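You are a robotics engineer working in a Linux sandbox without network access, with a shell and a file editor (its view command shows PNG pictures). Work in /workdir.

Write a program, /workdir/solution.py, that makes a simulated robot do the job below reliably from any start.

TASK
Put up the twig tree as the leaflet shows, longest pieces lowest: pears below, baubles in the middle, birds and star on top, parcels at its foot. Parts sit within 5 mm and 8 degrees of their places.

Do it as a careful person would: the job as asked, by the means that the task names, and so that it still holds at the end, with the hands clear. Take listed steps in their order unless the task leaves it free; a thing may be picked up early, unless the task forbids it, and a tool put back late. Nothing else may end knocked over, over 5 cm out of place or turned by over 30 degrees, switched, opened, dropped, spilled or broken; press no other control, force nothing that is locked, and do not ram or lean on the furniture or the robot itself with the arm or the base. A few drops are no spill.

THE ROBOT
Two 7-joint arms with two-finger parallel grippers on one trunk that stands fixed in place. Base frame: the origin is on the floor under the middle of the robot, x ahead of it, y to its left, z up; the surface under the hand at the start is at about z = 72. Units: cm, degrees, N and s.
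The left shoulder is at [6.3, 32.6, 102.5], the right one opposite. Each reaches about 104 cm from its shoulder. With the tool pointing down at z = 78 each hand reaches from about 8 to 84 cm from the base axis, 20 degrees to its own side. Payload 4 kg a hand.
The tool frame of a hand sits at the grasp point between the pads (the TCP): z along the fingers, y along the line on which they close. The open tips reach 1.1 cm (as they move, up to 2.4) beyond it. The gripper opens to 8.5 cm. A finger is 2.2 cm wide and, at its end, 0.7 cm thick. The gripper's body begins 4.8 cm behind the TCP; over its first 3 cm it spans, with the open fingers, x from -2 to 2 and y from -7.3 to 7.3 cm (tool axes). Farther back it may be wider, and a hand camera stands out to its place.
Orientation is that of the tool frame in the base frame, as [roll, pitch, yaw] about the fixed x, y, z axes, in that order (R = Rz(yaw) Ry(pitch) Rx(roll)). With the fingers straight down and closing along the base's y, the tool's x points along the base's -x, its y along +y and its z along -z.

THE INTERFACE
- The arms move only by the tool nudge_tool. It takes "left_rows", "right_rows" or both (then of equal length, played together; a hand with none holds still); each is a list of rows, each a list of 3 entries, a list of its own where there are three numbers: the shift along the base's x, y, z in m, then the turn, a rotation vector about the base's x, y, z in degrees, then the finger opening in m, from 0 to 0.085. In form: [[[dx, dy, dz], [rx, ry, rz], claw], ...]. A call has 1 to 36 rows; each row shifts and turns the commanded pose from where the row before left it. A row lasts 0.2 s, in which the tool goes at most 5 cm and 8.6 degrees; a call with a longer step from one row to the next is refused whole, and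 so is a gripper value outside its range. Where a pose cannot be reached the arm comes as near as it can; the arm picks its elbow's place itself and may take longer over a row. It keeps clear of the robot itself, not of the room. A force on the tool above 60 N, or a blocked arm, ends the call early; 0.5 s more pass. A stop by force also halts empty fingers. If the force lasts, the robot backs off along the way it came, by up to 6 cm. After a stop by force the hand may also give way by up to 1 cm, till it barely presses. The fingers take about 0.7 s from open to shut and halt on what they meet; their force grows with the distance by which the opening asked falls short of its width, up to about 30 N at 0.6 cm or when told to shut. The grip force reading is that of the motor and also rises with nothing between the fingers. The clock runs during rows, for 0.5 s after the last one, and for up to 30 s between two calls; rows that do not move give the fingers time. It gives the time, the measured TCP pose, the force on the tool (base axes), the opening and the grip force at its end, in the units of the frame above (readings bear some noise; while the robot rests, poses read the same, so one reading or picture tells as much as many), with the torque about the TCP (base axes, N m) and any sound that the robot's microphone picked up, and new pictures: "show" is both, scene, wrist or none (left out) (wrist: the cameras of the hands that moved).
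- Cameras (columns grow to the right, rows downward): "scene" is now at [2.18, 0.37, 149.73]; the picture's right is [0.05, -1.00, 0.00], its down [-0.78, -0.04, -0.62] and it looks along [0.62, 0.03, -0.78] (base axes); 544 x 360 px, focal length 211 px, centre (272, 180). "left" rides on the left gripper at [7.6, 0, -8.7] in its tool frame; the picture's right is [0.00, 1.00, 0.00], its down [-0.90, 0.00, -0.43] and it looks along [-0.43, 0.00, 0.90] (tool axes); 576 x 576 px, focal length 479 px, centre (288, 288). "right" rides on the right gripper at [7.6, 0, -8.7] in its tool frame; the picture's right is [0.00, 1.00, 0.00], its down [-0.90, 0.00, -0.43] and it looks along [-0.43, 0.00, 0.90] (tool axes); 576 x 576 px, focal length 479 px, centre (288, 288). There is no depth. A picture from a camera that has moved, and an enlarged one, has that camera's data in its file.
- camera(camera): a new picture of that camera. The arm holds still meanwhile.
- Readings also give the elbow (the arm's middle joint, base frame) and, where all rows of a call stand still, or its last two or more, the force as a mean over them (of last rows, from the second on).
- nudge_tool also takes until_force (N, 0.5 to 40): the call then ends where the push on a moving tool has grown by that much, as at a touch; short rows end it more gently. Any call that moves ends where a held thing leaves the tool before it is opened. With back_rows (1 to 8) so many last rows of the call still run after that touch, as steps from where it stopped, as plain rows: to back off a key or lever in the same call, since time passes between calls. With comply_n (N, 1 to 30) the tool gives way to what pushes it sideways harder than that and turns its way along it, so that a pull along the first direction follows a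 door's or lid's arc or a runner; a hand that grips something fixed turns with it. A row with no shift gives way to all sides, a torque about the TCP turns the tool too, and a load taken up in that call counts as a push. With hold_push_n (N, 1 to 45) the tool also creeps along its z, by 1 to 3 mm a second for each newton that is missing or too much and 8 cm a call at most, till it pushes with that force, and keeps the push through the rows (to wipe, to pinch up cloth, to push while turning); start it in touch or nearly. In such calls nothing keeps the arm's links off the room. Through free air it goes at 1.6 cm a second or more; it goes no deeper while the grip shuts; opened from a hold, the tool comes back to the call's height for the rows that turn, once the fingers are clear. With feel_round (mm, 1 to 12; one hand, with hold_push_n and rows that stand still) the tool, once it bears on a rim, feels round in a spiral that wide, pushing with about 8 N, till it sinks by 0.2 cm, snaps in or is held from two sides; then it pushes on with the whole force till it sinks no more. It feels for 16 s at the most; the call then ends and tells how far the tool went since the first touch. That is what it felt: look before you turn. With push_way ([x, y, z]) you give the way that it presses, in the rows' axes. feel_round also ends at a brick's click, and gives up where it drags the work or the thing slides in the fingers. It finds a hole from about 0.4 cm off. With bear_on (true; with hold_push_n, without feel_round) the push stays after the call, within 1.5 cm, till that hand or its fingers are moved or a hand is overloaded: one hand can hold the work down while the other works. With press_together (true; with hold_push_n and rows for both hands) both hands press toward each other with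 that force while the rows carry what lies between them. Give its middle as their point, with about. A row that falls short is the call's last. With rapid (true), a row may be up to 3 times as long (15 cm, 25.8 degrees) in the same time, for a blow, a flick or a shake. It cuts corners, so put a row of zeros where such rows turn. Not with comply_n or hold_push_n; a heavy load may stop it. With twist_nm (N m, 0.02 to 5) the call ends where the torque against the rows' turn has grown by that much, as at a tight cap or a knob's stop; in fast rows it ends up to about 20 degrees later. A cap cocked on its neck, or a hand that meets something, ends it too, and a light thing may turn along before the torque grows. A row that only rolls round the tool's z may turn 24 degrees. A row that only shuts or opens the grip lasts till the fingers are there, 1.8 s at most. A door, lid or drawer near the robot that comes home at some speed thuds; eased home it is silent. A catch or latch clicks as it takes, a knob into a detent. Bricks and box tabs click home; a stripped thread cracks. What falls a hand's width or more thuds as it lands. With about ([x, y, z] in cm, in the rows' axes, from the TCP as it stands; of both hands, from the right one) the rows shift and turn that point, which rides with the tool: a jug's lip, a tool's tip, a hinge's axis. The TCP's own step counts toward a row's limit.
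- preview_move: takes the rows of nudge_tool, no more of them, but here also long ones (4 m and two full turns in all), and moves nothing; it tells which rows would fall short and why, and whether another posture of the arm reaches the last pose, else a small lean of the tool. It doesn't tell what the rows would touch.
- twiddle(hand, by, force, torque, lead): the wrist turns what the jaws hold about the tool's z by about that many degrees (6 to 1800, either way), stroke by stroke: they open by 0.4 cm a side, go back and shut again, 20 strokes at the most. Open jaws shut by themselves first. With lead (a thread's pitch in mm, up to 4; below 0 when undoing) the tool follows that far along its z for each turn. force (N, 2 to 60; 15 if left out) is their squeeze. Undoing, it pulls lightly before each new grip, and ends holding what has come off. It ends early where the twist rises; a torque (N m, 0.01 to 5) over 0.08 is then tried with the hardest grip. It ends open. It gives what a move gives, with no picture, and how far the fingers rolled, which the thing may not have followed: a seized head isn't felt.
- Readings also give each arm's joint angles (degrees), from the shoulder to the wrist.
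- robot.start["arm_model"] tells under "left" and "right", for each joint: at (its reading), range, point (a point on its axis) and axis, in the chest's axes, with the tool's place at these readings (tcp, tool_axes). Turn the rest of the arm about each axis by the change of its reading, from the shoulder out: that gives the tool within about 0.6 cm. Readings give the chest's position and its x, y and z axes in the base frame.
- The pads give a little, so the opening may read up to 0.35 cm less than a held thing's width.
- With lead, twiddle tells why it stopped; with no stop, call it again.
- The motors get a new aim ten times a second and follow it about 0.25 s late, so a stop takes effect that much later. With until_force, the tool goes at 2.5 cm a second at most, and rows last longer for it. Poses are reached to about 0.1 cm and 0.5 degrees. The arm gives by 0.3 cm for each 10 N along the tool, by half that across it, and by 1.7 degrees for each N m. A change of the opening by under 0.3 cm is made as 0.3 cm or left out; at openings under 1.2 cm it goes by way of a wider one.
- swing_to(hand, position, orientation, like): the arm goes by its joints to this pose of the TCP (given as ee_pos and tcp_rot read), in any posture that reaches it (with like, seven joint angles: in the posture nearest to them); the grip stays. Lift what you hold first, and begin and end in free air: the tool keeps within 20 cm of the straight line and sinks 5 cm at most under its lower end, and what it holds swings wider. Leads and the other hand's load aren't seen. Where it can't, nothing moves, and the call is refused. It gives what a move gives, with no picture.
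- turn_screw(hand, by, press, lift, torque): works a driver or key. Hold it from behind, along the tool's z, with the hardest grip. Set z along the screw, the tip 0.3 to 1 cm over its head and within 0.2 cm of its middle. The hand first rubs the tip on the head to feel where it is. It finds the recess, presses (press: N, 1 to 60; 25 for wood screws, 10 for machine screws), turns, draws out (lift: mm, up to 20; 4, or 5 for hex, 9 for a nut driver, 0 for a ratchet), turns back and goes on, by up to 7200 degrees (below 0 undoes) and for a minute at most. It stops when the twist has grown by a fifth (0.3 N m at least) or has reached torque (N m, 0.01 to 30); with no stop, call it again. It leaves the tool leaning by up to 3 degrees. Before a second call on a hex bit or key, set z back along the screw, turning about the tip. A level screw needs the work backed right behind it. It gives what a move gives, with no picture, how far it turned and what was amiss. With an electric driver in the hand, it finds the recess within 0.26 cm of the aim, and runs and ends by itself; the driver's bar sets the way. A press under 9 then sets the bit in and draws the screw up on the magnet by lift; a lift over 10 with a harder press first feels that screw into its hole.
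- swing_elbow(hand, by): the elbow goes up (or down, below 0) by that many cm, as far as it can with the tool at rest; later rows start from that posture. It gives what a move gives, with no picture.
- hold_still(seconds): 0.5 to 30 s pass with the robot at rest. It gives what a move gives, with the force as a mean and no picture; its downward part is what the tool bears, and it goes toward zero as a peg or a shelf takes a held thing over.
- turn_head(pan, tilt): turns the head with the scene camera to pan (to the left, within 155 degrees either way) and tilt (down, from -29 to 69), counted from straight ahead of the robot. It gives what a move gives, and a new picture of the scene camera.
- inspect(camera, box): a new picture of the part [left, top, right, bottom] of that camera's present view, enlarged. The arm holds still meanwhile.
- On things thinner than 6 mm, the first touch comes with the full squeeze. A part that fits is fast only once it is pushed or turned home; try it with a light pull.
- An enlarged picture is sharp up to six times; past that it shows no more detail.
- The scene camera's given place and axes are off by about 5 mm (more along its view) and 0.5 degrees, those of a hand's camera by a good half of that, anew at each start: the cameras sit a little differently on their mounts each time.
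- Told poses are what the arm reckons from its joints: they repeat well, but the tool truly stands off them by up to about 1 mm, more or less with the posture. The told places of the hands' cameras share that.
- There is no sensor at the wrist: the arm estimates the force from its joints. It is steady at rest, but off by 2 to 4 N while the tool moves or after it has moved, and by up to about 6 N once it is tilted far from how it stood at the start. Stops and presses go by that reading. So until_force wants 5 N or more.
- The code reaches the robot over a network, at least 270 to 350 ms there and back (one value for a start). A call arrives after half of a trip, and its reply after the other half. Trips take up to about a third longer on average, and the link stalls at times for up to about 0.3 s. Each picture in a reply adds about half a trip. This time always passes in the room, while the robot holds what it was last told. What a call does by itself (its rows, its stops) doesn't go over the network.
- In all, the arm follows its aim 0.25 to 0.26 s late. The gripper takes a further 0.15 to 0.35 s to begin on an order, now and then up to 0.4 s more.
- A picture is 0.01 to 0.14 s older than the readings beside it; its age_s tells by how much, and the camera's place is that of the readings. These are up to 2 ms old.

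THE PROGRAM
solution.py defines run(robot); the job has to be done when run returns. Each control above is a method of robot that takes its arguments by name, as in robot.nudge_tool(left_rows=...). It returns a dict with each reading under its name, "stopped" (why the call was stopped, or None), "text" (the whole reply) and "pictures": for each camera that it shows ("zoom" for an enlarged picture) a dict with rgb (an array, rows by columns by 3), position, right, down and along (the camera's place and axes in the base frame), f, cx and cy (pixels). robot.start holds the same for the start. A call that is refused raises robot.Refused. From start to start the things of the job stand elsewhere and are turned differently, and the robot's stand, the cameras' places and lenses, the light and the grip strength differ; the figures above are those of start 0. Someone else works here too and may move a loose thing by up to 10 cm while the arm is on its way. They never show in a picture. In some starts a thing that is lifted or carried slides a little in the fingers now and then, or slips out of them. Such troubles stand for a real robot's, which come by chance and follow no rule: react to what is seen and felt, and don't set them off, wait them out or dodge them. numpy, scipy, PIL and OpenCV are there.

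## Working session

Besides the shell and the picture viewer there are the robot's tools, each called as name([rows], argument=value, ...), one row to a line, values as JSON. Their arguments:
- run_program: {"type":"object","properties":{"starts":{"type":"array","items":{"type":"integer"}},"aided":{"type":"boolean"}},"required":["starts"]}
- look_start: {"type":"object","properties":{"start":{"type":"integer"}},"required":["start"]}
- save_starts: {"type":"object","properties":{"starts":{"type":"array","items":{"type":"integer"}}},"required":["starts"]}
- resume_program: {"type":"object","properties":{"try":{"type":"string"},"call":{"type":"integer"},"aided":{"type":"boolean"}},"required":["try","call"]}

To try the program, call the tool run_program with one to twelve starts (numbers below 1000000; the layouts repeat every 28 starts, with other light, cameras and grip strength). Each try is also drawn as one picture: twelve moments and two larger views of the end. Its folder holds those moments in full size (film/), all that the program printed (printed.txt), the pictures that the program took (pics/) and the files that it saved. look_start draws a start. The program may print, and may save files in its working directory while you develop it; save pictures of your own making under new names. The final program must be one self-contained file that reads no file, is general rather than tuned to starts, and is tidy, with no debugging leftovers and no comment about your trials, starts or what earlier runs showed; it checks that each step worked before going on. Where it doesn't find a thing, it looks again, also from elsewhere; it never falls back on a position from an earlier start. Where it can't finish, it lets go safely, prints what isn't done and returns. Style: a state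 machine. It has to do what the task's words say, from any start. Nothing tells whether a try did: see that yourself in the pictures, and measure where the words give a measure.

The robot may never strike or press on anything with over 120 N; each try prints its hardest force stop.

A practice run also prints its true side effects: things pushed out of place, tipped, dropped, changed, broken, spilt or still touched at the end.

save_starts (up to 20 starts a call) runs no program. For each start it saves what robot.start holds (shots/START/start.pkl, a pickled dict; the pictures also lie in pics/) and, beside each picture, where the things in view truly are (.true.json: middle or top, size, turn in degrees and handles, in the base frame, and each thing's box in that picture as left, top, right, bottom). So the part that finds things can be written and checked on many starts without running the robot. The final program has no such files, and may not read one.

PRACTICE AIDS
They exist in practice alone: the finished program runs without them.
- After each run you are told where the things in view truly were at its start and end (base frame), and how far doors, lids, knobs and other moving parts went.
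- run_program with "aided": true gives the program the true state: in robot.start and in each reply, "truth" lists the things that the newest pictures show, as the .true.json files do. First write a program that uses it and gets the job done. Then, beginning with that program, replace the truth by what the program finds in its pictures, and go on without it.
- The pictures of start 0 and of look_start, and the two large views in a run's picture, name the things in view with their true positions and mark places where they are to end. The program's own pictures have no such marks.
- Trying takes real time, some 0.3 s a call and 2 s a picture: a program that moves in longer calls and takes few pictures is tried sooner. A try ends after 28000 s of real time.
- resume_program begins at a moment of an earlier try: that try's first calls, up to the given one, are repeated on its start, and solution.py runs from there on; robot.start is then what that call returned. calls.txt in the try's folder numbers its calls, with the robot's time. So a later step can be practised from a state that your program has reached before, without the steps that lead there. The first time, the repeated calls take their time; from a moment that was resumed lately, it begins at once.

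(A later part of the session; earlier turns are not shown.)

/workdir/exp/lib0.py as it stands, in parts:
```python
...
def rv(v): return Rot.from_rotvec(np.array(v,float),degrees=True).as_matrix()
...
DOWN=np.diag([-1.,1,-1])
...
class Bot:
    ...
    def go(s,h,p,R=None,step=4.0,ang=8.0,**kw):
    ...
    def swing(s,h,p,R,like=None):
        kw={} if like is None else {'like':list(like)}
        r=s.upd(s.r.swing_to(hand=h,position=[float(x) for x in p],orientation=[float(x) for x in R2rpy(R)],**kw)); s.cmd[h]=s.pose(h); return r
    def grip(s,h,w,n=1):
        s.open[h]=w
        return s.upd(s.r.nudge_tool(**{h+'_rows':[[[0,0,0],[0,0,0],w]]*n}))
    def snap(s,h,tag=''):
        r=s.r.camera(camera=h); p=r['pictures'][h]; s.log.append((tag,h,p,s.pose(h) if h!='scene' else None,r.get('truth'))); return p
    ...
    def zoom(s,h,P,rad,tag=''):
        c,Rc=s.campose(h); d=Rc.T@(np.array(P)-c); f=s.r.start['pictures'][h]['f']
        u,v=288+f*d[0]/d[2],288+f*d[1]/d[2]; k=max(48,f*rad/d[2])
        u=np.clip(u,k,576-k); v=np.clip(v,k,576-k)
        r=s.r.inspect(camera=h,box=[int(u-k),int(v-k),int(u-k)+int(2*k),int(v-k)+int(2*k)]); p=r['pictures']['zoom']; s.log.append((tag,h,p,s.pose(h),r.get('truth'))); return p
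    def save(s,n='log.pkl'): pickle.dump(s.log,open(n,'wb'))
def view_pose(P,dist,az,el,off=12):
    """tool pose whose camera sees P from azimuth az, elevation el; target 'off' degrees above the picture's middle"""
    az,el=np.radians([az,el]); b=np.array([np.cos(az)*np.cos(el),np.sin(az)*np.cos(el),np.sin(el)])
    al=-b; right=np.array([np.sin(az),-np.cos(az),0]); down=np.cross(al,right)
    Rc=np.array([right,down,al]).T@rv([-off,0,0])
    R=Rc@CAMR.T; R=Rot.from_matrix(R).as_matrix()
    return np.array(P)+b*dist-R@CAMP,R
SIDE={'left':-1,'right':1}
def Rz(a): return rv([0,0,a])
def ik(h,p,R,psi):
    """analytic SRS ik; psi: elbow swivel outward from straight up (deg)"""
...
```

View /workdir/view/a.png

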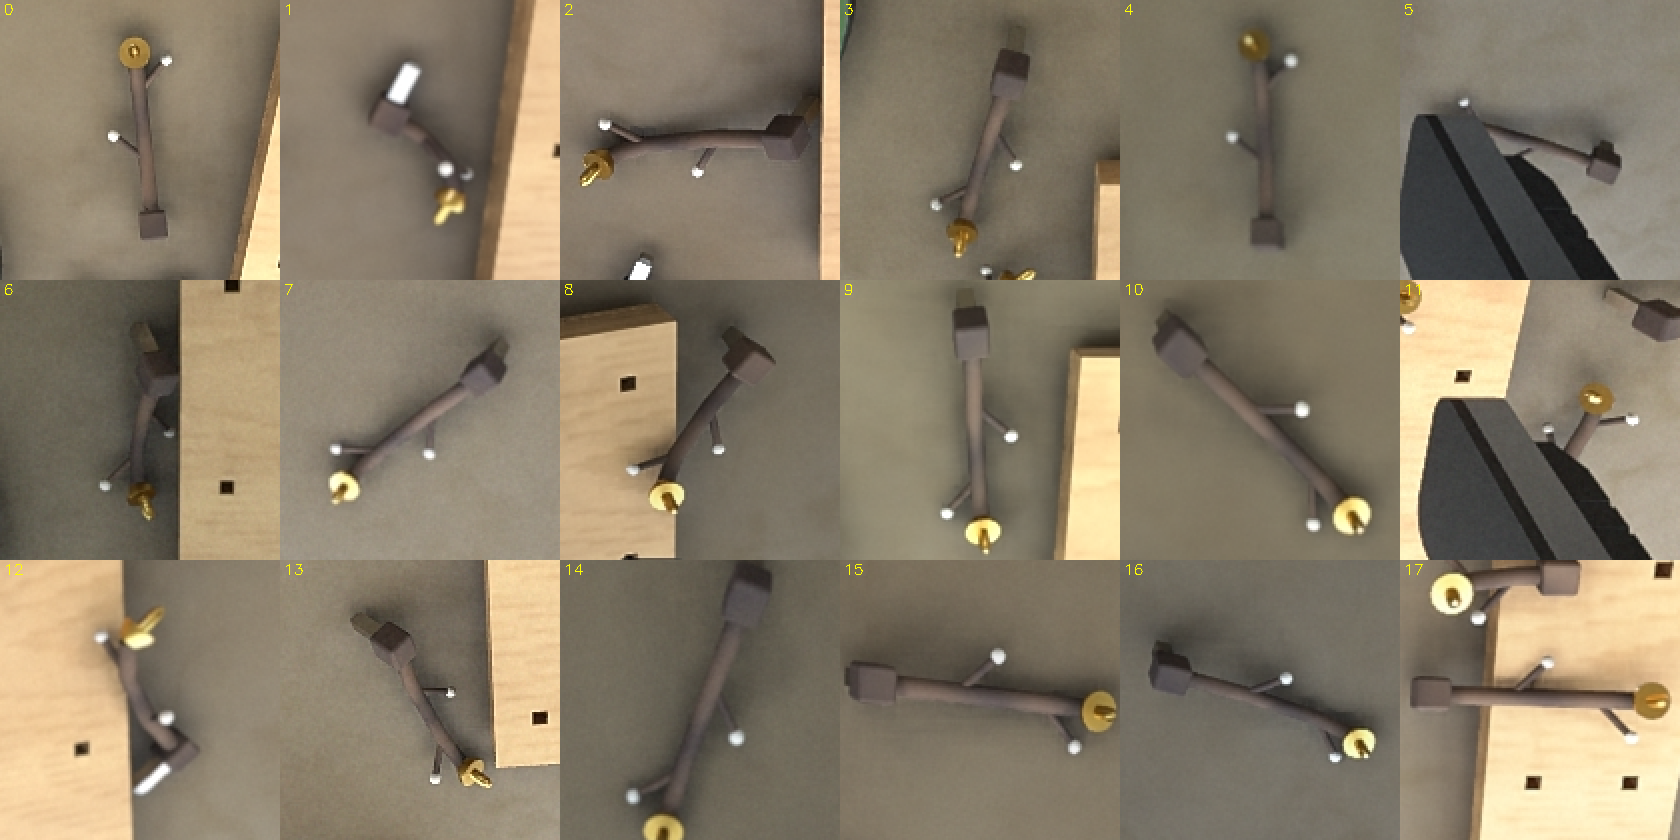

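```bash
mkdir -p /workdir/src; cd /workdir; cat > src/a_geom.py <<'E'
import enum
import itertools

import cv2
import numpy as np
from scipy.spatial import ConvexHull, cKDTree
from scipy.spatial.transform import Rotation

cv2.setNumThreads(1)

# ---------------------------------------------------------------------------
# Geometry. Lengths are in cm, angles in degrees; a pose is a 4 x 4 matrix.
# ---------------------------------------------------------------------------

EX, EY, EZ = np.eye(3)


def unit(v):
    v = np.asarray(v, float)
    return v / np.maximum(np.linalg.norm(v, axis=-1, keepdims=True), 1e-12)


def turn(rotvec):
    """Rotation matrix of a rotation vector in degrees."""
    return cv2.Rodrigues(np.radians(np.asarray(rotvec, float)))[0]


def turn_vector(rot):
    return Rotation.from_matrix(rot).as_rotvec(degrees=True)


def angle(a, b):
    """Angle between two directions."""
    return float(np.degrees(np.arccos(np.clip(unit(a) @ unit(b), -1, 1))))


def pose(at=(0, 0, 0), rot=None):
    t = np.eye(4)
    t[:3, 3] = at
    if rot is not None:
        t[:3, :3] = rot
    return t


def yawed(yaw, at=(0, 0, 0)):
    return pose(at, turn(EZ * yaw))


def inv(t):
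    return pose(-t[:3, :3].T @ t[:3, 3], t[:3, :3].T)


def apply(t, points):
    return np.asarray(points, float) @ t[:3, :3].T + t[:3, 3]


def shifted(t, by):
    return pose(t[:3, 3] + by, t[:3, :3])


def frame(z, y):
    """Rotation with this z axis and a y axis as near to y as can be."""
    z = unit(z)
    x = unit(np.cross(y, z))
    return np.column_stack([x, np.cross(z, x), z])


def gap(a, b):
    """Distance and angle between two poses."""
    cos = (np.trace(a[:3, :3].T @ b[:3, :3]) - 1) / 2
    return float(np.linalg.norm(a[:3, 3] - b[:3, 3])), float(np.degrees(np.arccos(np.clip(cos, -1, 1))))


def yaw_of(t):
    return float(np.degrees(np.arctan2(t[1, 0], t[0, 0])))


def wrap(degrees):
    return (degrees + 180.0) % 360.0 - 180.0


def bearing(azimuth, elevation=0.0):
    a, e = np.radians([azimuth, elevation])
    return np.array([np.cos(a) * np.cos(e), np.sin(a) * np.cos(e), np.sin(e)])


def directions(count):
    """Unit vectors spread evenly over the sphere."""
    k = np.arange(count) + 0.5
    z = 1 - 2 * k / count
    a = k * np.pi * (3 - np.sqrt(5))
    return np.column_stack([np.sqrt(1 - z * z) * np.cos(a), np.sqrt(1 - z * z) * np.sin(a), z])


def ring(radius, z, count=24, x=0.0):
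    a = np.arange(count) * 2 * np.pi / count
    return np.column_stack([x + radius * np.cos(a), radius * np.sin(a), np.full(count, z)])


def square(half, z, x=0.0, y=0.0):
    return np.array([[x - half, y - half, z], [x + half, y - half, z],
                     [x + half, y + half, z], [x - half, y + half, z]])


def box(low, high, rounding=0.0):
    low, high = np.add(low, rounding), np.subtract(high, rounding)
    corners = np.array(list(itertools.product(*zip(low, high))))
    if not rounding:
        return corners
    signs = np.array(list(itertools.product((-1, 1), repeat=3)))
    octant = unit([p for p in itertools.product((0, 1), repeat=3) if any(p)])
    return (corners[:, None] + rounding * signs[:, None] * octant).reshape(-1, 3)


def ball(centre, radius, count=80):
    return np.add(centre, radius * directions(count))


def rod(a, b, radius_a, radius_b, count=12):
    rot = frame(np.subtract(b, a), (0.0, 1.0, 0.001))
    return np.vstack([a + ring(radius_a, 0, count) @ rot.T, b + ring(radius_b, 0, count) @ rot.T])


def lathe(profile, count=24, x=0.0):
    """Points of a body turned about z from (radius, z) pairs."""
    return np.vstack([ring(r, z, count, x) for r, z in profile])


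def rim(loop, normal=EZ):
    """The sides of a closed loop, as marks on a face with this normal."""
    return [(a, b, normal) for a, b in zip(loop, np.roll(loop, -1, axis=0))]


class Shape:
    """A rigid thing: convex solids, each (points, paint), and marks, each (end, end, face normal)."""

    def __init__(self, solids, marks=(), blind=()):
        self.solids = [np.asarray(points, float) for points, _ in solids]
        self.paints = np.array([paint for _, paint in solids])
        self.marks = np.array(marks, float).reshape(-1, 3, 3)
        self.blind = set(blind)
        self.points = np.vstack(self.solids)
        self.centre = (self.points.min(0) + self.points.max(0)) / 2
        self.radius = np.linalg.norm(self.points - self.centre, axis=1).max()
        planes = [self._planes(points) for points in self.solids]
        self.first_plane = np.cumsum([0] + [len(p) for p in planes])[:-1]
        self.planes = np.vstack(planes).astype(np.float32)
        self._skins = {}

    @staticmethod
    def _planes(points):
        planes = np.unique(ConvexHull(points).equations.round(3), axis=0)
        if len(planes) > 48:
            normals = np.vstack([directions(42), np.eye(3), -np.eye(3)])
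            planes = np.column_stack([normals, -(points @ normals.T).max(0)])
        return planes

    def heights(self, points):
        """How far each point lies outside each solid (below 0: inside)."""
        over = np.asarray(points, np.float32) @ self.planes[:, :3].T + self.planes[:, 3]
        return np.maximum.reduceat(over, self.first_plane, axis=1)

    def crossings(self, eye, points):
        """Where the sight lines (0 at the eye, 1 at the points) enter each solid; inf where they miss it."""
        height = self.planes[:, :3] @ eye.astype(np.float32) + self.planes[:, 3]
        rate = (points - eye).astype(np.float32) @ self.planes[:, :3].T
        rate[np.abs(rate) < 1e-9] = 1e-9
        t = -height / rate
        enter = np.maximum.reduceat(np.where(rate < 0, t, np.float32(0)), self.first_plane, axis=1)
        leave = np.minimum.reduceat(np.where(rate > 0, t, np.float32(1e9)), self.first_plane, axis=1)
        return np.where(enter < leave, enter, np.inf)

    def skin(self, spacing):
        """Points spread over the outer surface, about this far apart."""
        if spacing not in self._skins:
            cloud = []
            for points in self.solids:
                for a, b, c in points[ConvexHull(points).simplices]:
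                    sides = np.linalg.norm([b - c, c - a, a - b], axis=1)
                    a, b, c = np.array([a, b, c])[np.argsort(sides)]
                    along = np.linspace(0, 1, int(sides.max() / spacing * 2) + 2)[:, None, None]
                    across = np.linspace(0, 1, int(sides.min() / spacing * 2) + 2)[None, :, None]
                    cloud.append((a + along * (b - a + across * (c - b))).reshape(-1, 3))
            cloud = np.vstack(cloud)
            cloud = cloud[np.unique(np.floor(cloud / spacing).astype(int), axis=0, return_index=True)[1]]
            self._skins[spacing] = cloud[self.heights(cloud).min(1) > -0.05]
        return self._skins[spacing]


E
cat > src/c_fit.py <<'E'
# ---------------------------------------------------------------------------
# Pictures, and fitting shapes to the edges in them.
# ---------------------------------------------------------------------------

CONTRAST = np.array([[0.3, 0.45, 0.25], [2.2, -2.2, 0.0], [0.0, 1.6, -1.6]], np.float32)


class View:
    """A picture with its camera. `masks` lists (shape, pose) of what stands in front of the scene."""

    def __init__(self, picture, correction=None, hand=None, masks=()):
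        self.rgb = np.ascontiguousarray(picture["rgb"], np.uint8)
        told = pose(picture["position"], frame(picture["along"], picture["down"]))
        self.told = told
        self.pose = told if correction is None else told @ correction
        self.f = float(picture["f"])
        self.centre = np.array([picture["cx"] - 0.5, picture["cy"] - 0.5])
        self.size = np.array(self.rgb.shape[1::-1])
        self.hand = hand
        self.masks = list(masks)
        self._levels = {}

    @property
    def eye(self):
        return self.pose[:3, 3]

    def local(self, points):
        return (points - self.eye) @ self.pose[:3, :3]

    def project(self, points):
        p = self.local(np.asarray(points, float))
        return self.centre + self.f * p[..., :2] / np.maximum(p[..., 2:], 0.1)

    def inside(self, pixels, border=2):
        return ((pixels >= border) & (pixels < self.size - 1 - border)).all(-1)

    def ray(self, pixels):
        flat = (np.asarray(pixels, float) - self.centre) / self.f
        return unit(np.concatenate([flat, np.ones_like(flat[..., :1])], -1) @ self.pose[:3, :3].T)

    def on_level(self, pixels, z):
        ray = self.ray(pixels)
        return self.eye + ray * (z - self.eye[2]) / np.minimum(ray[..., 2:], -1e-3)

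    def scale(self, point):
        """Pixels per cm at this point."""
        return self.f / max(self.local(point)[2], 1.0)

    def level(self, k):
        """The picture, halved k times, in channels that stress changes of hue."""
        if k not in self._levels:
            if k == 0:
                rooted = np.sqrt(self.rgb.astype(np.float32) * np.float32(1 / 255) + np.float32(0.02))
                self._levels[0] = cv2.GaussianBlur(cv2.transform(rooted, CONTRAST), (0, 0), 0.7)
            else:
                self._levels[k] = cv2.pyrDown(self.level(k - 1))
        return self._levels[k]

    def hidden(self, points, others=()):
        """Which points are covered by the masks or by these other (shape, pose)."""
        covered = np.zeros(len(points), bool)
        for shape, place in self.masks + list(others):
            back = inv(place)
            eye, local = apply(back, self.eye), apply(back, points)
            sight = unit(local - eye)
            near = np.linalg.norm(np.cross(sight, shape.centre - eye), axis=1) < shape.radius
            if near.any():
                covered[near] |= shape.crossings(eye, local[near]).min(1) < 0.997
        return covered


class Outline:
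    """Points on the edges of a shape that a view can see, with their normals in the picture."""

    def __init__(self, shape, place, view, spacing, others=()):
        ends, owners = [], []
        for k, points in enumerate(shape.solids):
            if k not in shape.blind:
                pixels = view.project(apply(place, points)).astype(np.float32)
                loop = points[cv2.convexHull(pixels, returnPoints=False)[:, 0]]
                ends.append(np.stack([loop, np.roll(loop, -1, axis=0)], 1))
                owners.append(np.full(len(loop), k))
        eye = apply(inv(place), view.eye)
        facing = (unit(eye - shape.marks[:, 0]) * shape.marks[:, 2]).sum(1) > 0.15
        ends = np.vstack(ends + [shape.marks[facing, :2]])
        owners = np.concatenate(owners + [np.full(facing.sum(), -1)])
        pixels = view.project(apply(place, ends))
        sides = pixels[:, 1] - pixels[:, 0]
        lengths = np.linalg.norm(sides, axis=1) / np.where(owners < 0, 0.7 * spacing, spacing)
        run = np.cumsum(lengths)
        stops = np.arange(0.5, run[-1], max(1.0, run[-1] / 3000))
        side = np.searchsorted(run, stops)
        share = 1 - (run[side] - stops) / lengths[side]
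        points = ends[side, 0] + share[:, None] * (ends[side, 1] - ends[side, 0])
        normals = unit(sides[side])[:, ::-1] * [1, -1]
        owners = owners[side]
        world = apply(place, points)
        keep = view.inside(view.project(world), 4) & (view.local(world)[:, 2] > 1)
        points, normals, owners, world = points[keep], normals[keep], owners[keep], world[keep]
        if len(points):
            entry = shape.crossings(eye, points)
            entry[np.flatnonzero(owners >= 0), owners[owners >= 0]] = np.inf
            sunk = (1 - entry) * np.linalg.norm(points - eye, axis=1)[:, None]
            alike = (shape.paints[owners][:, None] == shape.paints) & (owners >= 0)[:, None]
            keep = ~((sunk > 0.08) | (alike & (sunk > -0.5))).any(1) & ~view.hidden(world, others)
            points, normals, owners = points[keep], normals[keep], owners[keep]
        self.points, self.normals, self.owners = points, normals, owners


def find_edges(view, pixels, normals, reach):
    """The three strongest edges within `reach` pixels along each normal: offsets and strengths (0 to 1)."""
    k = int(np.clip(np.log2(max(reach, 1) / 6), 0, 4))
    step = 2.0 ** k
    half = int(np.ceil(reach / step)) + 2
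    line = pixels[:, None] / step + np.arange(-half, half + 1)[:, None] * normals[:, None]
    sideways = 1.5 * normals[:, None, ::-1] * [1, -1]
    profile = sum(cv2.remap(view.level(k), (line + s * sideways).astype(np.float32), None, cv2.INTER_LINEAR,
                            borderMode=cv2.BORDER_REPLICATE) for s in (-1, 0, 1)) / 3
    slope = np.linalg.norm(profile[:, 2:] - profile[:, :-2], axis=2)
    before, here, after = slope[:, :-2], slope[:, 1:-1], slope[:, 2:]
    peaks = np.where((here >= before) & (here > after), here, 0)
    offsets = np.arange(2 - half, half - 1) + 0.5 * (before - after) / np.minimum(before - 2 * here + after, -1e-9)
    best = np.argsort(-peaks, axis=1)[:, :3]
    peaks = np.take_along_axis(peaks, best, 1) ** 2
    offsets = np.where(peaks > 0, np.take_along_axis(offsets, best, 1), 0)
    return offsets * step, peaks / (peaks + 0.035 ** 2)


class Body:
    """A shape with a pose to be fitted. `slack` gives how far it may lie from its first pose:
    cm along, then degrees about, the `axes` (those of the base frame if left out)."""

    def __init__(self, shape, place, slack=(2, 2, 2, 30, 30, 30), axes=None, pivot=None):
        self.shape, self.pose, self.first = shape, place.copy(), place.copy()
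        self.pivot = shape.centre if pivot is None else np.asarray(pivot, float)
        axes = np.kron(np.eye(2), np.eye(3) if axes is None else axes)
        self.prior = axes @ np.diag(np.r_[slack[:3], np.radians(slack[3:])] ** -2.0) @ axes.T
        self.score, self.scores, self.spread = 0.0, [], np.full(6, np.inf)

    def drift(self):
        return np.r_[apply(self.pose, self.pivot) - apply(self.first, self.pivot),
                     cv2.Rodrigues(self.pose[:3, :3] @ self.first[:3, :3].T)[0][:, 0]]

    def move(self, step):
        rot, centre = cv2.Rodrigues(step[3:].copy())[0], apply(self.pose, self.pivot)
        self.pose = pose(centre + step[:3] - rot @ centre, rot) @ self.pose


def fit(bodies, views, reaches=(0.5, 0.25, 0.12, 0.06), others=(), loose=(), count=120):
    """Moves the bodies till their outlines lie on the pictures' edges, searching `reaches` cm wide in turn.

    `loose` lists (views, slack): groups of views whose camera may shift and turn by so much, together.
    Returns the correction found for each group. Each body gets a score: the share of its outline confirmed.
    """
    size = 6 * (len(bodies) + len(loose))
    group = {id(view): k for k, (members, _) in enumerate(loose) for view in members}
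    corrections = [np.eye(4) for _ in loose]
    for reach in reaches:
        sights = []
        for b, body in enumerate(bodies):
            rest = [(other.shape, other.pose) for other in bodies if other is not body] + list(others)
            for view in views:
                scale = view.scale(apply(body.pose, body.shape.centre))
                spacing = np.clip(scale * body.shape.radius * 7 / count, 2.0, 14.0)
                outline = Outline(body.shape, body.pose, view, spacing, rest)
                if len(outline.points) > 3:
                    pixels = view.project(apply(body.pose, outline.points))
                    width = max(reach * scale, 2.5)
                    offsets, strengths = find_edges(view, pixels, outline.normals, width)
                    found = (pixels * outline.normals).sum(1)[:, None] + offsets
                    sights.append((b, view, outline, found, strengths, width, scale))
        for narrowing in (0.8, 0.55, 0.4, 0.3):
            normal, pull = np.zeros((size, size)), np.zeros(size)
            for b, view, outline, found, strengths, width, scale in sights:
                body, rot = bodies[b], view.pose[:3, :3]
                world = apply(body.pose, outline.points)
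                local = view.local(world)
                flat = local[:, :2] / local[:, 2:]
                misses = found - ((view.centre + view.f * flat) * outline.normals).sum(1)[:, None]
                trust = strengths / (1 + (misses / (width * narrowing)) ** 2) ** 2
                pick = np.arange(len(world)), trust.argmax(1)
                weight = trust[pick] / (width * 0.6) ** 2
                slope = np.column_stack([outline.normals, -(flat * outline.normals).sum(1)]) * view.f / local[:, 2:]
                rows = np.zeros((len(world), size))
                rows[:, 6 * b:6 * b + 3] = slope @ rot.T
                rows[:, 6 * b + 3:6 * b + 6] = np.cross(world - apply(body.pose, body.pivot), slope @ rot.T)
                if id(view) in group:
                    c = 6 * (len(bodies) + group[id(view)])
                    rows[:, c:c + 6] = -np.hstack([slope, np.cross(local, slope)])
                normal += rows.T @ (rows * weight[:, None])
                pull += rows.T @ (weight * misses[pick])
            priors = [(body.prior, body.drift()) for body in bodies]
            priors += [(np.diag(np.r_[slack[:3], np.radians(slack[3:])] ** -2.0),
                        np.r_[t[:3, 3], cv2.Rodrigues(t[:3, :3])[0][:, 0]])
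                       for (_, slack), t in zip(loose, corrections)]
            for k, (prior, drift) in enumerate(priors):
                normal[6 * k:6 * k + 6, 6 * k:6 * k + 6] += prior
                pull[6 * k:6 * k + 6] -= prior @ drift
            steps = np.linalg.solve(normal, pull).reshape(-1, 6)
            for body, step in zip(bodies, steps):
                body.move(step)
            for k, step in enumerate(steps[len(bodies):]):
                change = pose(step[:3], cv2.Rodrigues(step[3:].copy())[0])
                corrections[k] = corrections[k] @ change
                for view in loose[k][0]:
                    view.pose = view.pose @ change
    spreads = np.sqrt(np.diag(np.linalg.inv(normal))).reshape(-1, 6)
    for b, body in enumerate(bodies):
        hits = {}
        for _, view, outline, found, strengths, width, scale in (s for s in sights if s[0] == b):
            misses = found - (view.project(apply(body.pose, outline.points)) * outline.normals).sum(1)[:, None]
            hits[id(view)] = (strengths * (np.abs(misses) < max(1.2, 0.035 * scale))).max(1)
        body.scores = [float(hits[id(v)].mean()) if id(v) in hits else None for v in views]
        body.seen = [len(hits.get(id(v), ())) for v in views]
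        body.score = float(np.concatenate(list(hits.values())).mean()) if hits else 0.0
        body.spread = spreads[b]
    return corrections


E
cat > tools/common.py <<'E'
import pickle,json,sys,time,glob,os
os.environ.setdefault('OPENBLAS_NUM_THREADS','1')
for _f in sorted(glob.glob('/workdir/src/[a-z]_*.py')):
    exec(compile(open(_f).read(),_f,'exec'))
np.set_printoptions(precision=3,suppress=True,linewidth=170)
def draw(view,items,sz=None,gamma=0.75,spacing=3,others=()):
    im=(255*(view.rgb/255.)**gamma).astype(np.uint8); k=1
    if sz: k=sz/im.shape[0]; im=cv2.resize(im,None,fx=k,fy=k,interpolation=cv2.INTER_AREA if k<1 else cv2.INTER_CUBIC)
    cols=[(0,255,255),(255,0,255),(0,255,0),(255,0,0)]
    for i,(sh,T) in enumerate(items):
        o=Outline(sh,T,view,spacing/k,[x for j,x in enumerate(items) if j!=i]+list(others))
        for p in ((view.project(apply(T,o.points))+0.5)*k-0.5).round().astype(int):
            if 0<=p[0]<im.shape[1] and 0<=p[1]<im.shape[0]: im[p[1],p[0]]=cols[i%4]
    return im
def sheet(ims,cols=4,name='a',labels=None):
    ims=[i.copy() for i in ims]
    if labels:
        for im,l in zip(ims,labels): cv2.putText(im,str(l),(4,14),0,0.45,(255,255,0),1)
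    H=max(i.shape[0] for i in ims); W=max(i.shape[1] for i in ims)
    ims=[np.pad(i,((0,H-i.shape[0]),(0,W-i.shape[1]),(0,0))) for i in ims]
    while len(ims)%cols: ims.append(np.zeros_like(ims[0]))
    cv2.imwrite(f'/workdir/view/{name}.png',np.vstack([np.hstack(ims[i:i+cols]) for i in range(0,len(ims),cols)])[...,::-1])
def triang(views,pix):
    A=np.zeros((3,3));b=np.zeros(3)
    for v,p in zip(views,pix):
        r=v.ray(p); M=np.eye(3)-np.outer(r,r); A+=M; b+=M@v.eye
    X=np.linalg.solve(A,b); return X,[float(np.linalg.norm(np.cross(v.ray(p),X-v.eye)).round(3)) for v,p in zip(views,pix)]
E
cat > tools/tri1.py <<'E'
exec(open('/workdir/tools/common.py').read())
log=pickle.load(open('/workdir/runs/005_start0/log.pkl','rb')); V=[View(e[2]) for e in log]
def P(i,x,y): return np.array([x-440*(i%4),y-440*(i//4)])*576/440
def tri(n,d): 
    X,e=triang([V[i] for i in d],[P(i,*d[i]) for i in d]); print(n,X,e); return X
tri('sock',{11:(1538,1160),12:(217,1602),13:(659,1600)})
tri('rec mid c1',{11:(1511,948),12:(153,1417),13:(689,1375)})
tri('rec mid c2',{11:(1585,950),12:(208,1376),13:(739,1421)})
tri('rec mid c3',{11:(1580,1016),12:(252,1429),13:(691,1467)})
tri('rec r c1',{11:(1639,1020),12:(290,1472),13:(544,1423)})
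for n,d in {'L pin tip':{0:(194,15),1:(628,83),2:(1246,132),3:(1357,165)},'L cup':{0:(195,45),1:(632,81),2:(1227,124),3:(1383,152)},'L b2':{0:(255,76),1:(696,87),2:(1241,162),3:(1443,106)},'L b1':{0:(159,223),1:(598,230),2:(1068,193),3:(1493,265)},'L hub':{0:(234,393),1:(674,386),2:(995,354),3:(1666,333)},
 'S tip':{4:(28,622),5:(598,518),6:(921,764)},'S cup':{4:(65,671),5:(579,572),6:(982,770)},'S b1':{4:(183,744),5:(624,717),6:(1086,762)},'S hub':{4:(332,648),5:(752,722),6:(1153,586)},'S peg':{4:(398,735),5:(714,818),6:(1296,598)},
 'M tip':{7:(1348,682),8:(26,1146),9:(515,1016),10:(991,1252)},'M b2':{7:(1409,588),8:(80,1044),9:(634,979),10:(953,1151)},'M b1':{7:(1511,722),8:(187,1138),9:(601,1102),10:(1115,1142)},'M hub':{7:(1670,709),8:(343,1170),9:(711,1233),10:(1208,1081)},'M cup':{7:(1384,664),8:(55,1108),9:(556,1006),10:(995,1203)}}.items(): tri(n,d)
E
python3 tools/tri1.py
```

```text
sock [64.818 12.607 77.529] [0.016, 0.073, 0.086]
rec mid c1 [68.247 12.01  52.47 ] [1.956, 2.68, 1.596]
rec mid c2 [67.518 14.007 54.611] [2.157, 2.409, 3.327]
rec mid c3 [64.477 13.641 66.504] [1.038, 2.085, 1.695]
rec r c1 [59.924 14.152 73.637] [2.43, 2.171, 1.765]
L pin tip [53.06  27.356 74.383] [0.131, 0.011, 0.031, 0.15]
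L cup [53.543 27.411 73.383] [0.106, 0.016, 0.044, 0.112]
L b2 [54.118 28.882 72.578] [0.117, 0.019, 0.066, 0.122]
L b1 [57.592 26.496 73.4  ] [0.123, 0.011, 0.041, 0.133]
L hub [61.616 28.36  74.657] [0.118, 0.019, 0.055, 0.113]
S tip [65.843 24.455 73.798] [0.014, 0.048, 0.041]
S cup [66.798 25.04  73.808] [0.046, 0.022, 0.062]
S b1 [67.547 27.135 74.989] [0.003, 0.066, 0.063]
S hub [66.792 29.764 73.186] [0.017, 0.011, 0.006]
S peg [68.832 31.14  73.133] [0.07, 0.038, 0.052]
M tip [46.353 10.521 73.947] [0.082, 0.012, 0.058, 0.092]
M b2 [44.281 11.778 73.042] [0.143, 0.031, 0.081, 0.134]
M b1 [47.232 14.019 72.433] [0.105, 0.016, 0.059, 0.097]
M hub [46.832 17.504 74.198] [0.123, 0.014, 0.065, 0.12]
M cup [45.928 11.169 73.108] [0.122, 0.083, 0.095, 0.122]
```

```bash
cd /workdir; cat > tools/shapefit.py <<'E'
from scipy.optimize import least_squares
def pv(x): return pose(x[:3],cv2.Rodrigues(np.array(x[3:6],float))[0])
def shapefit(build,par,free,obs,poses,mounts,reaches=(0.4,0.2,0.1,0.06,0.05),pslack=None,mslack=(.3,.3,.3,.5,.5,.5),vslack=None,verbose=True):
    """build(par,key)->(solids,marks,blind); obs: list of (view,key,posekey,mountkey); poses: dict; mounts: dict"""
    par=dict(par); pk=list(poses); mk=list(mounts); P0=dict(poses); M0=dict(mounts); nf=len(free)
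    nv=len(obs) if vslack is not None else 0
    x=np.r_[[par[k] for k in free],np.zeros(6*(len(pk)+len(mk)+nv))]; x0=x.copy()
    def unpack(x):
        p=dict(par); p.update(zip(free,x[:nf])); D=x[nf:].reshape(-1,6)
        return p,{k:P0[k]@pv(D[i]) for i,k in enumerate(pk)},{k:M0[k]@pv(D[len(pk)+i]) for i,k in enumerate(mk)},[pv(d) for d in D[len(pk)+len(mk):]]
    sl=lambda s:np.r_[s[:3],np.radians(s[3:])]
    sig=np.concatenate([np.full(nf,0.3)]+[sl((pslack or {}).get(k,(3,3,3,40,40,40))) for k in pk]+[sl(mslack)]*len(mk)+([sl(vslack)]*nv if nv else []))
    for reach in reaches:
        p,PP,MM,VV=unpack(x); S={k:Shape(*build(p,k)) for k in {o[1] for o in obs}}; data=[]
        for i,(v,k,a,m) in enumerate(obs):
            v.pose=v.told@MM[m]@(VV[i] if nv else np.eye(4)); sh=S[k]; T=PP[a]; o=Outline(sh,T,v,5)
            px=v.project(apply(T,o.points)); sc=v.scale(apply(T,sh.centre)); w=max(reach*sc,2.5); off,st=find_edges(v,px,o.normals,w)
            tr=st/(1+(off/(w*0.6))**2)**2; j=np.arange(len(px)),tr.argmax(1); keep=tr[j]>0.15
            pts=o.points[keep]; own=o.owners[keep]; n=o.normals[keep]; tgt=((px*o.normals).sum(1)+off[j])[keep]
            allv=np.vstack([sh.points,sh.marks[:,:2].reshape(-1,3)]); first=np.cumsum([0]+[len(s) for s in sh.solids])
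            I=np.zeros((len(pts),2),int); lam=np.zeros(len(pts))
            for s in set(own):
                if s>=0:
                    idx=first[s]+cv2.convexHull(v.project(apply(T,sh.solids[s])).astype(np.float32),returnPoints=False)[:,0]; E=np.column_stack([idx,np.roll(idx,-1)])
                else: E=first[-1]+np.arange(2*len(sh.marks)).reshape(-1,2)
                A,B=allv[E[:,0]],allv[E[:,1]]; q=pts[own==s][:,None]
                l=np.clip(((q-A)*(B-A)).sum(2)/np.maximum(((B-A)**2).sum(1),1e-12),0,1); d=np.linalg.norm(A+l[...,None]*(B-A)-q,axis=2); e=d.argmin(1)
                I[own==s]=E[e]; lam[own==s]=l[np.arange(len(e)),e]
            data.append((I,lam[:,None],n,tgt,np.sqrt(st[j][keep])/w*3,sc))
        def res(x,raw=False):
            p,PP,MM,VV=unpack(x); A={}
            for k in S:
                b=build(p,k); A[k]=np.vstack([np.asarray(s[0],float) for s in b[0]]+[np.array(b[1],float).reshape(-1,3,3)[:,:2].reshape(-1,3)])
            out=[]
            for i,((v,k,a,m),(I,lam,n,tgt,w,sc)) in enumerate(zip(obs,data)):
                v.pose=v.told@MM[m]@(VV[i] if nv else np.eye(4)); r=(v.project(apply(PP[a],A[k][I[:,0]]*(1-lam)+A[k][I[:,1]]*lam))*n).sum(1)-tgt
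                out.append(r/sc if raw else r*w)
            return out if raw else np.concatenate(out)
        for it in range(4):
            r=res(x); J=np.column_stack([(res(x+1e-5*e)-r)/1e-5 for e in np.eye(len(x))]) if it%2==0 else J
            W=1/(1+r**2)**2; H=J.T@(J*W[:,None])+np.diag(sig**-2.); x=x-np.linalg.solve(H,J.T@(W*r)+(x-x0)/sig**2)
    R=res(x,True); p,PP,MM,VV=unpack(x)
    if verbose:
        sd=np.sqrt(np.diag(np.linalg.inv(H)))
        print('med|res| mm',[round(10*float(np.median(np.abs(r))),2) for r in R]); print(', '.join(f'{k}={p[k]:.3f}'+('?' if sd[i]>0.03 else '') for i,k in enumerate(free)))
    return p,PP,MM,VV
def show(T): return np.r_[T[:3,3],turn_vector(T[:3,:3])]
E
cat > tools/fitbase.py <<'E'
exec(open('/workdir/tools/common.py').read()); exec(open('/workdir/tools/shapefit.py').read())
def build(p,k):
    N=48
    sol=[(lathe([(p['rp'],0),(p['rp'],p['zp'])],N),0),(lathe([(p['rg'],p['zp']),(p['rg'],p['zg'])],N),1),(lathe([(p['r0'],p['zg']),(p['r1'],p['z1'])],N),2),(lathe([(p['r2'],p['z1']),(p['r2'],p['zt'])],N),2)]
    m=rim(ring(p['rg'],p['zg'],N))+rim(ring(p['r2'],p['zt'],N))+rim(square(p['hs'],p['zt']))
    for x,y in((-p['a'],-p['b']),(0,-p['c']),(p['a'],-p['b'])): m+=rim(square(p['hr'],p['zg'],x,y))
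    return sol,m,()
par=dict(rp=8.2,zp=1.0,rg=8.0,zg=1.7,r0=2.0,r1=2.2,z1=3.8,r2=2.4,zt=5.2,hs=0.5,a=4.9,b=2.8,c=5.4,hr=1.3)
if __name__=='__main__':
    log=pickle.load(open('/workdir/runs/006_start2/log.pkl','rb')); L=[e for e in log if e[0].startswith('base')]
    T=yawed(-85,(58.3,-1.0,72)); sh=Shape(*build(par,0))
    sheet([draw(View(L[i][2]),[(sh,T)]) for i in (0,5,6)],3)
E
python3 tools/fitbase.py
```

```text
(no output)
```

View /workdir/view/a.png

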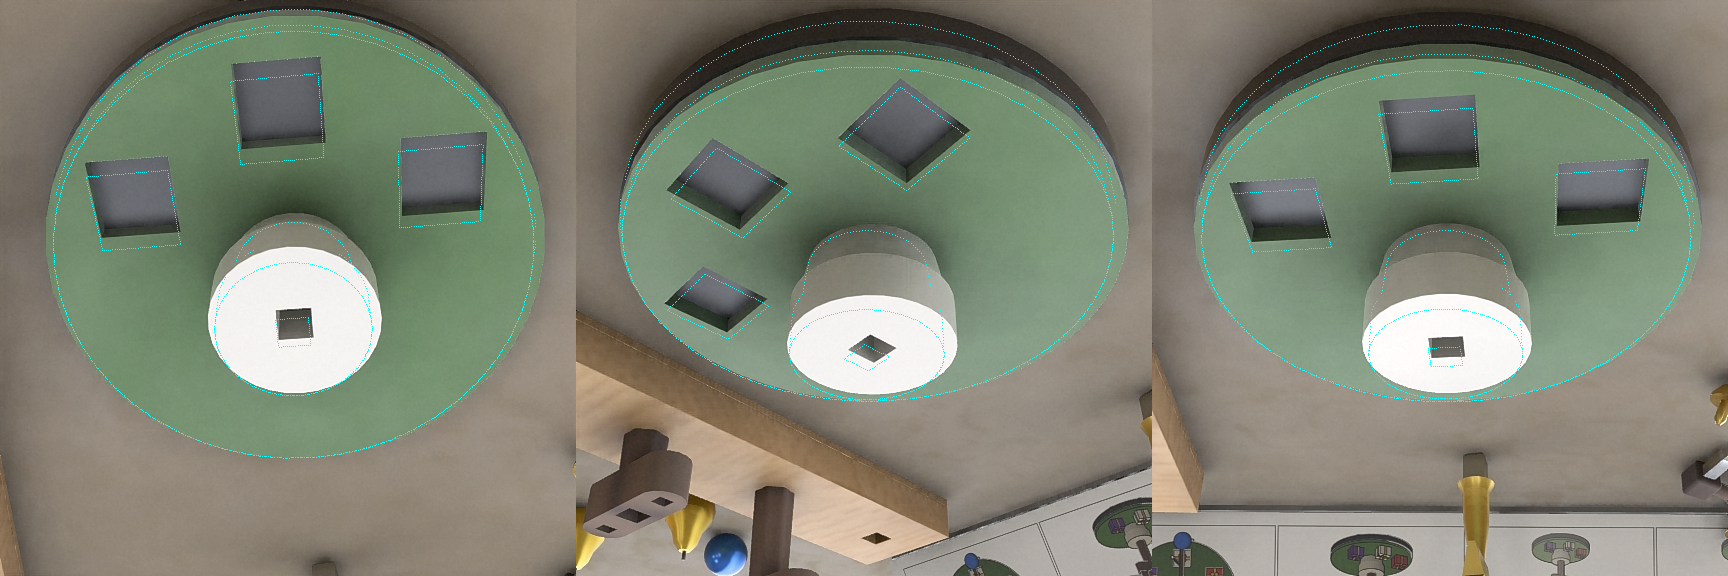

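```bash
cd /workdir; cat > tools/fitbase2.py <<'E'
exec(open('/workdir/tools/fitbase.py').read().split("if __name__")[0])
par.update(rg=8.2,rp=8.2,r2=2.6,r1=2.4,r0=2.2,hs=0.53,a=4.9,b=3.0,c=5.6)
out={}
for s,T in((2,yawed(-85,(58.3,-1.0,72))),(24,yawed(175,(51.8,-0.2,72))),(12,yawed(-92,(58.4,5.7,72))),(0,yawed(-92,(64.8,12.7,72)))):
    log=pickle.load(open(f'/workdir/runs/006_start{s}/log.pkl','rb')); L=[e for e in log if e[0].startswith('base')]
    obs=[(View(e[2]),0,e[1],e[1]) for e in L]; ps={h:(1,1,0.05,.1,.1,3) for h in('left','right')}
    p,PP,MM,VV=shapefit(build,par,[],obs,{'left':T,'right':T},{'left':np.eye(4),'right':np.eye(4)},pslack=ps,reaches=(0.7,0.5,0.3),verbose=False)
    p,PP,MM,VV=shapefit(build,par,[k for k in par if k not in('z1','zp')],obs,PP,MM,pslack=ps,reaches=(0.3,0.15,0.08,0.05))
    for h in MM: print(s,h,show(PP[h]),show(MM[h]))
    out[s]=(PP,MM); par=p
    if s==2: sh=Shape(*build(p,0)); sheet([draw(obs[i][0],[(sh,PP[obs[i][2]])]) for i in (0,5,13)],3)
pickle.dump(out,open('view/cal006.pkl','wb'))
E
time python3 tools/fitbase2.py
```

```text
med|res| mm [0.06, 0.25, 0.05, 0.06, 0.07, 0.06, 0.07, 0.05, 0.06, 0.17, 0.04, 0.04, 0.04, 0.06, 0.32, 0.06]
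rp=8.211, rg=8.096, zg=1.771, r0=2.097, r1=2.700, r2=2.598, zt=4.972, hs=0.526, a=4.800, b=2.998, c=5.599, hr=1.274
2 left [ 58.42   -1.061  72.167  -0.034   0.066 -84.886] [-0.179  0.089  0.596 -0.472  0.171 -0.319]
2 right [ 58.299  -0.93   72.246  -0.012   0.111 -85.565] [ 0.18  -0.002 -0.201 -0.026 -0.02   0.322]
med|res| mm [0.09, 0.17, 0.05, 0.06, 0.06, 0.1, 0.23, 0.12, 0.07, 0.08, 0.07, 0.07, 0.05, 0.08, 0.06, 0.07]
rp=8.221, rg=8.100, zg=1.739, r0=2.102, r1=2.708, r2=2.608, zt=4.947, hs=0.517, a=4.803, b=3.001, c=5.600, hr=1.271
24 left [ 51.651  -0.106  72.148   0.13   -0.263 173.875] [-0.062 -0.123 -0.148 -0.027 -0.407  0.539]
24 right [ 51.921  -0.194  72.313  -0.08   -0.154 174.65 ] [ 0.116 -0.088  0.462  0.183 -0.22  -0.117]
med|res| mm [0.09, 0.05, 0.18, 0.1, 0.11, 0.18, 0.08, 0.07, 0.12, 0.08, 0.07, 0.06, 0.07, 0.07, 0.1, 0.07]
rp=8.224, rg=8.107, zg=1.752, r0=2.104, r1=2.710, r2=2.607, zt=4.963, hs=0.518, a=4.806, b=3.002, c=5.604, hr=1.270
12 left [ 58.438   5.596  72.137   0.091   0.157 -91.884] [-0.06  -0.163  0.62  -0.064 -0.027  0.45 ]
12 right [ 58.492   5.752  72.297   0.128   0.081 -91.73 ] [-0.142 -0.147  0.037 -0.125  0.279  0.06 ]
med|res| mm [0.13, 0.16, 0.22, 0.07, 0.07, 0.09, 0.08, 0.07, 0.06, 0.09, 0.07, 0.08, 0.07, 0.07]
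rp=8.204, rg=8.089, zg=1.767, r0=2.097, r1=2.698, r2=2.598, zt=4.970, hs=0.520, a=4.793, b=2.996, c=5.593, hr=1.271
0 left [ 64.757  12.661  72.135   0.025   0.215 -92.577] [ 0.153 -0.214  0.099  0.068 -0.214 -0.06 ]
0 right [ 64.923  12.714  72.241  -0.052  -0.068 -92.795] [ 0.189 -0.112  0.387  0.082 -0.495 -0.063]
real	0m16.401s
user	0m16.039s
sys	0m0.325s
```

View /workdir/view/a.png

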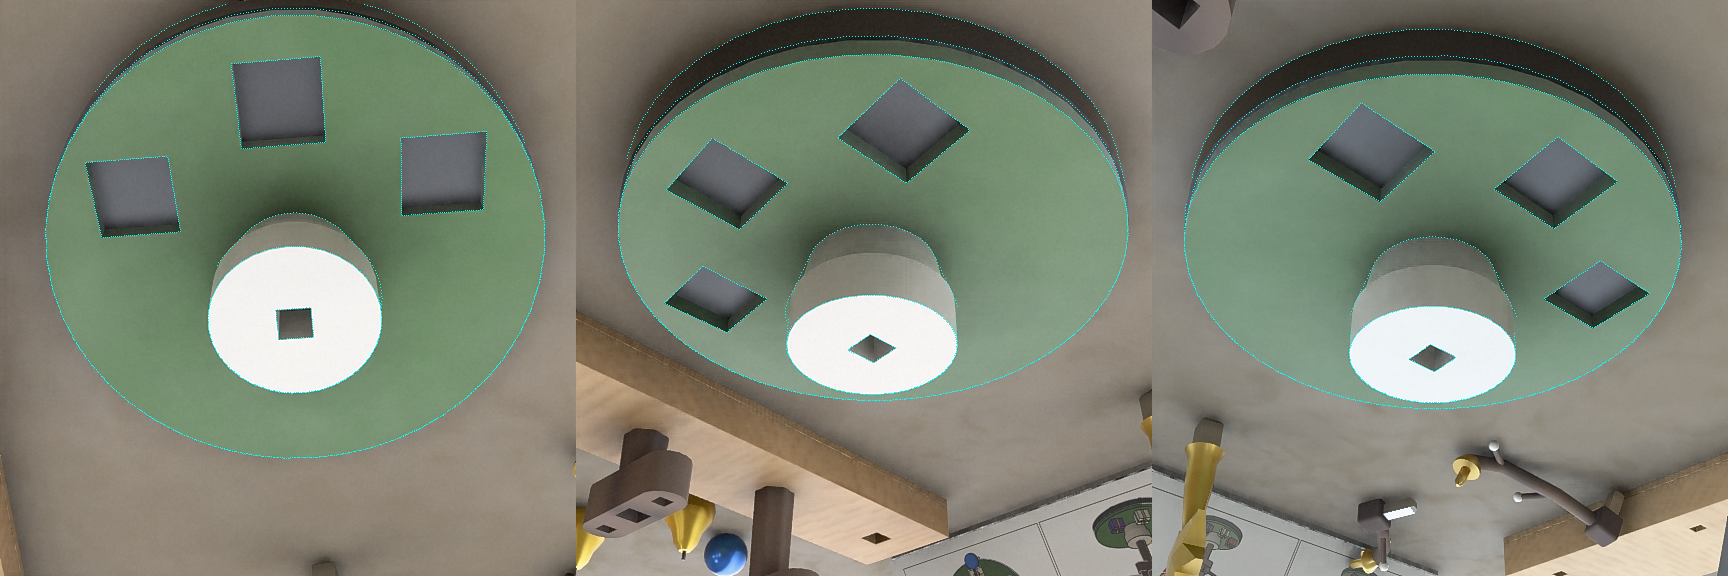

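```bash
cd /workdir; cat > exp/e3.py <<'E'
import sys
def run(robot):
    b=Bot(robot); out=open('out.txt','w')
    def P(*a): print(*a,file=out,flush=True)
    home={h:np.array([35,-35*SIDE[h],105.]) for h in SIDE}
    for h in SIDE: b.swing(h,home[h],DOWN,like=ik(h,home[h],DOWN,30))
    # base views for calibration
    B=np.array([64.8,12.7,74.6])
    for h in SIDE:
        s=SIDE[h]
        b.go(h,[30,-25*s,92]); b.snap(h,'fing'); b.grip(h,0.025,3); b.snap(h,'fing'); b.grip(h,0.085)
        for yaw,el,dist in[(0,60,30),(30,50,24),(-50,55,28),(-30,40,28),(0,40,30)]:
            p,R=view_pose(B,dist,180+s*yaw,el,off=5)
            if ik(h,p,R,30) is None: continue
            b.go(h,p,R); b.zoom(h,B,9.5,f'base_{yaw}_{el}')
        b.swing(h,home[h],DOWN,like=ik(h,home[h],DOWN,30))
    # left camera looks horizontally at the right gripper
    X=np.array([42,-12,98.])
    def lookfrom(el,dist=30):
        p,R=view_pose(X,dist,90,el,off=0); q=ik('left',p,R,30); P('look',p,q); b.swing('left',p,R,like=q)
    lookfrom(5,34)
    for yaw in (0,-90):
        b.go('right',X-[0,0,8],Rz(yaw)@DOWN)
        for w in ((0.085,) if yaw==0 else (0.085,0.04,0.012)):
            b.grip('right',w,2); b.snap('left',f'grip_{yaw}_{b.st["right_width"]}')
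    b.grip('right',0.06)
    lookfrom(-15,26)
    def fetch(name,pos,yaw,z,w=0.05,pitch=0):
        R=rv([0,-pitch,0])@Rz(yaw)@DOWN; p=np.array([pos[0],pos[1],z])
        b.grip('right',w); b.go('right',p+[0,0,12],R); b.go('right',p,R,step=2); r=b.grip('right',0.0,1); P(name,r['right_width'],r['right_grasp_force'],r['right_wrist_force'])
        b.snap('right',name+'_held'); r=b.go('right',p+[0,0,3],R,step=0.5); P(' lifted',r['right_wrist_force'],r['right_width'],r['text'][-0:0])
        b.go('right',p+[0,0,14],R); 
        for i,(yw,pt) in enumerate([(0,0),(-90,0),(0,45)]):
            RR=rv([pt,0,0])@Rz(yw)@DOWN
            b.go('right',X+([0,0,4] if 'trunk' in name or 'star' in name else 0)*np.array(1),RR); pp,_=b.pose('right'); b.zoom('left',pp+RR[:,2]*(5 if 'trunk' in name or 'star' in name else 2.4),6 if 'trunk' in name or 'star' in name else 2.7,f'{name}_{i}')
        b.go('right',p+[0,0,14],R); b.go('right',p+[0,0,0.05],R,step=1.5); b.grip('right',w); b.go('right',p+[0,0,12],R)
    fetch('mtrunk',[58.8,-5.7],4-90,80.3,0.04)
    fetch('pear',[68.6,-17.8],-90,75.1,0.045)
    fetch('bird',[60.5,-17.3],26,74.9,0.04)
    fetch('bauble',[74.8,-17.3],0,75.0,0.045)
    b.save()
E
cat exp/lib0.py exp/e3.py > solution.py; python3 - <<'E'
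exec(open('/workdir/exp/lib0.py').read())
X=np.array([42,-12,98.])
for el,d in((5,34),(-15,26)):
    p,R=view_pose(X,d,90,el,off=0); print(p,R[:,2],[None if ik('left',p,R,a) is None else ik('left',p,R,a).round() for a in (0,30,60)])
E
```

```text
[ 42.          10.51376573 103.07797422] [-1.11022302e-16 -8.60818209e-01 -5.08912577e-01] [array([ -7.,  21.,   0., 116., -64.,  72., -45.]), array([-49.,  32., -60., 116., -45.,  49., -64.]), array([ -57.,   52.,  -88.,  116.,   -6.,   36., -102.])]
[42.          3.16538239 97.14212589] [ 0.         -0.98296287 -0.18380423] [array([ -1.,  43.,  -0., 124., -87.,  80., -14.]), array([-29.,  50., -40., 124., -78.,  51., -18.]), array([-44.,  68., -69., 124., -55.,  24., -37.])]
```

run_program(starts=[0])

```text
start 0: the program ran to its end; ended at 223 s after 113 calls; force stops 0; side effects: none; picture: runs/007_start0/film.png
truly, at the start (base frame, cm): tree base middle [64.8, 12.7, 74.6], turned -92.0 degrees; tiny parcel middle [53.6, -21.6, 73.2], turned 170.0 degrees; tiny parcel middle [48.6, -27.9, 73.2], turned -141.0 degrees; tiny parcel middle [48.5, -0.5, 73.2], turned -41.0 degrees; long trunk piece middle [72.3, 2.7, 73.0], turned 25.0 degrees; long branch middle [57.8, 28.0, 73.1], turned -173.0 degrees; tree pear middle [68.6, -17.8, 73.9], turned 125.0 degrees; long branch middle [70.7, 53.4, 73.1], turned 63.0 degrees; tree pear middle [69.5, -23.4, 73.9], turned -37.0 degrees; medium trunk piece middle [58.8, -5.7, 75.9], turned -86.0 degrees; medium branch middle [46.1, 14.8, 72.9], turned -110.0 degrees; tree bauble middle [85.5, -16.5, 73.2], turned -118.0 degrees; medium branch middle [83.6, 37.6, 73.3], turned -156.0 degrees; tree bauble middle [74.8, -17.3, 73.2], turned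 82.0 degrees; short trunk piece middle [66.1, -5.1, 75.2], turned -86.0 degrees; short branch middle [67.4, 27.8, 73.1], turned -58.0 degrees
truly, at the end (base frame, cm): tree base middle [64.8, 12.7, 74.6], turned -92.0 degrees; tiny parcel middle [53.6, -21.6, 73.2], turned 170.0 degrees; tiny parcel middle [48.6, -27.9, 73.2], turned -141.0 degrees; tiny parcel middle [48.5, -0.5, 73.2], turned -41.0 degrees; long trunk piece middle [72.3, 2.7, 73.0], turned 25.0 degrees; tree pear middle [68.7, -17.9, 73.9], turned 125.0 degrees; tree pear middle [69.5, -23.4, 73.9], turned -37.0 degrees; medium trunk piece middle [58.8, -5.7, 75.9], turned -86.0 degrees; medium branch middle [46.1, 14.8, 72.9], turned -110.0 degrees; tree bauble middle [85.5, -16.5, 73.2], turned -118.0 degrees; tree bauble middle [74.8, -17.4, 73.2], turned 82.0 degrees; short trunk piece middle [66.1, -5.1, 75.2], turned -86.0 degrees; tree bird middle [60.5, -17.3, 73.4], turned 26.0 degrees; tree bird middle [66.1, -29.0, 73.4], turned -8.0 degrees; tree star middle [80.7, -4.1, 77.1], turned -86.0 degrees; trunk holder middle [69.8, -4.9, 73.1], turned -86.0 degrees
short right [ 60.5 -17.3  88.9] 0.3047950130825563 0.3317413324360816 None
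```

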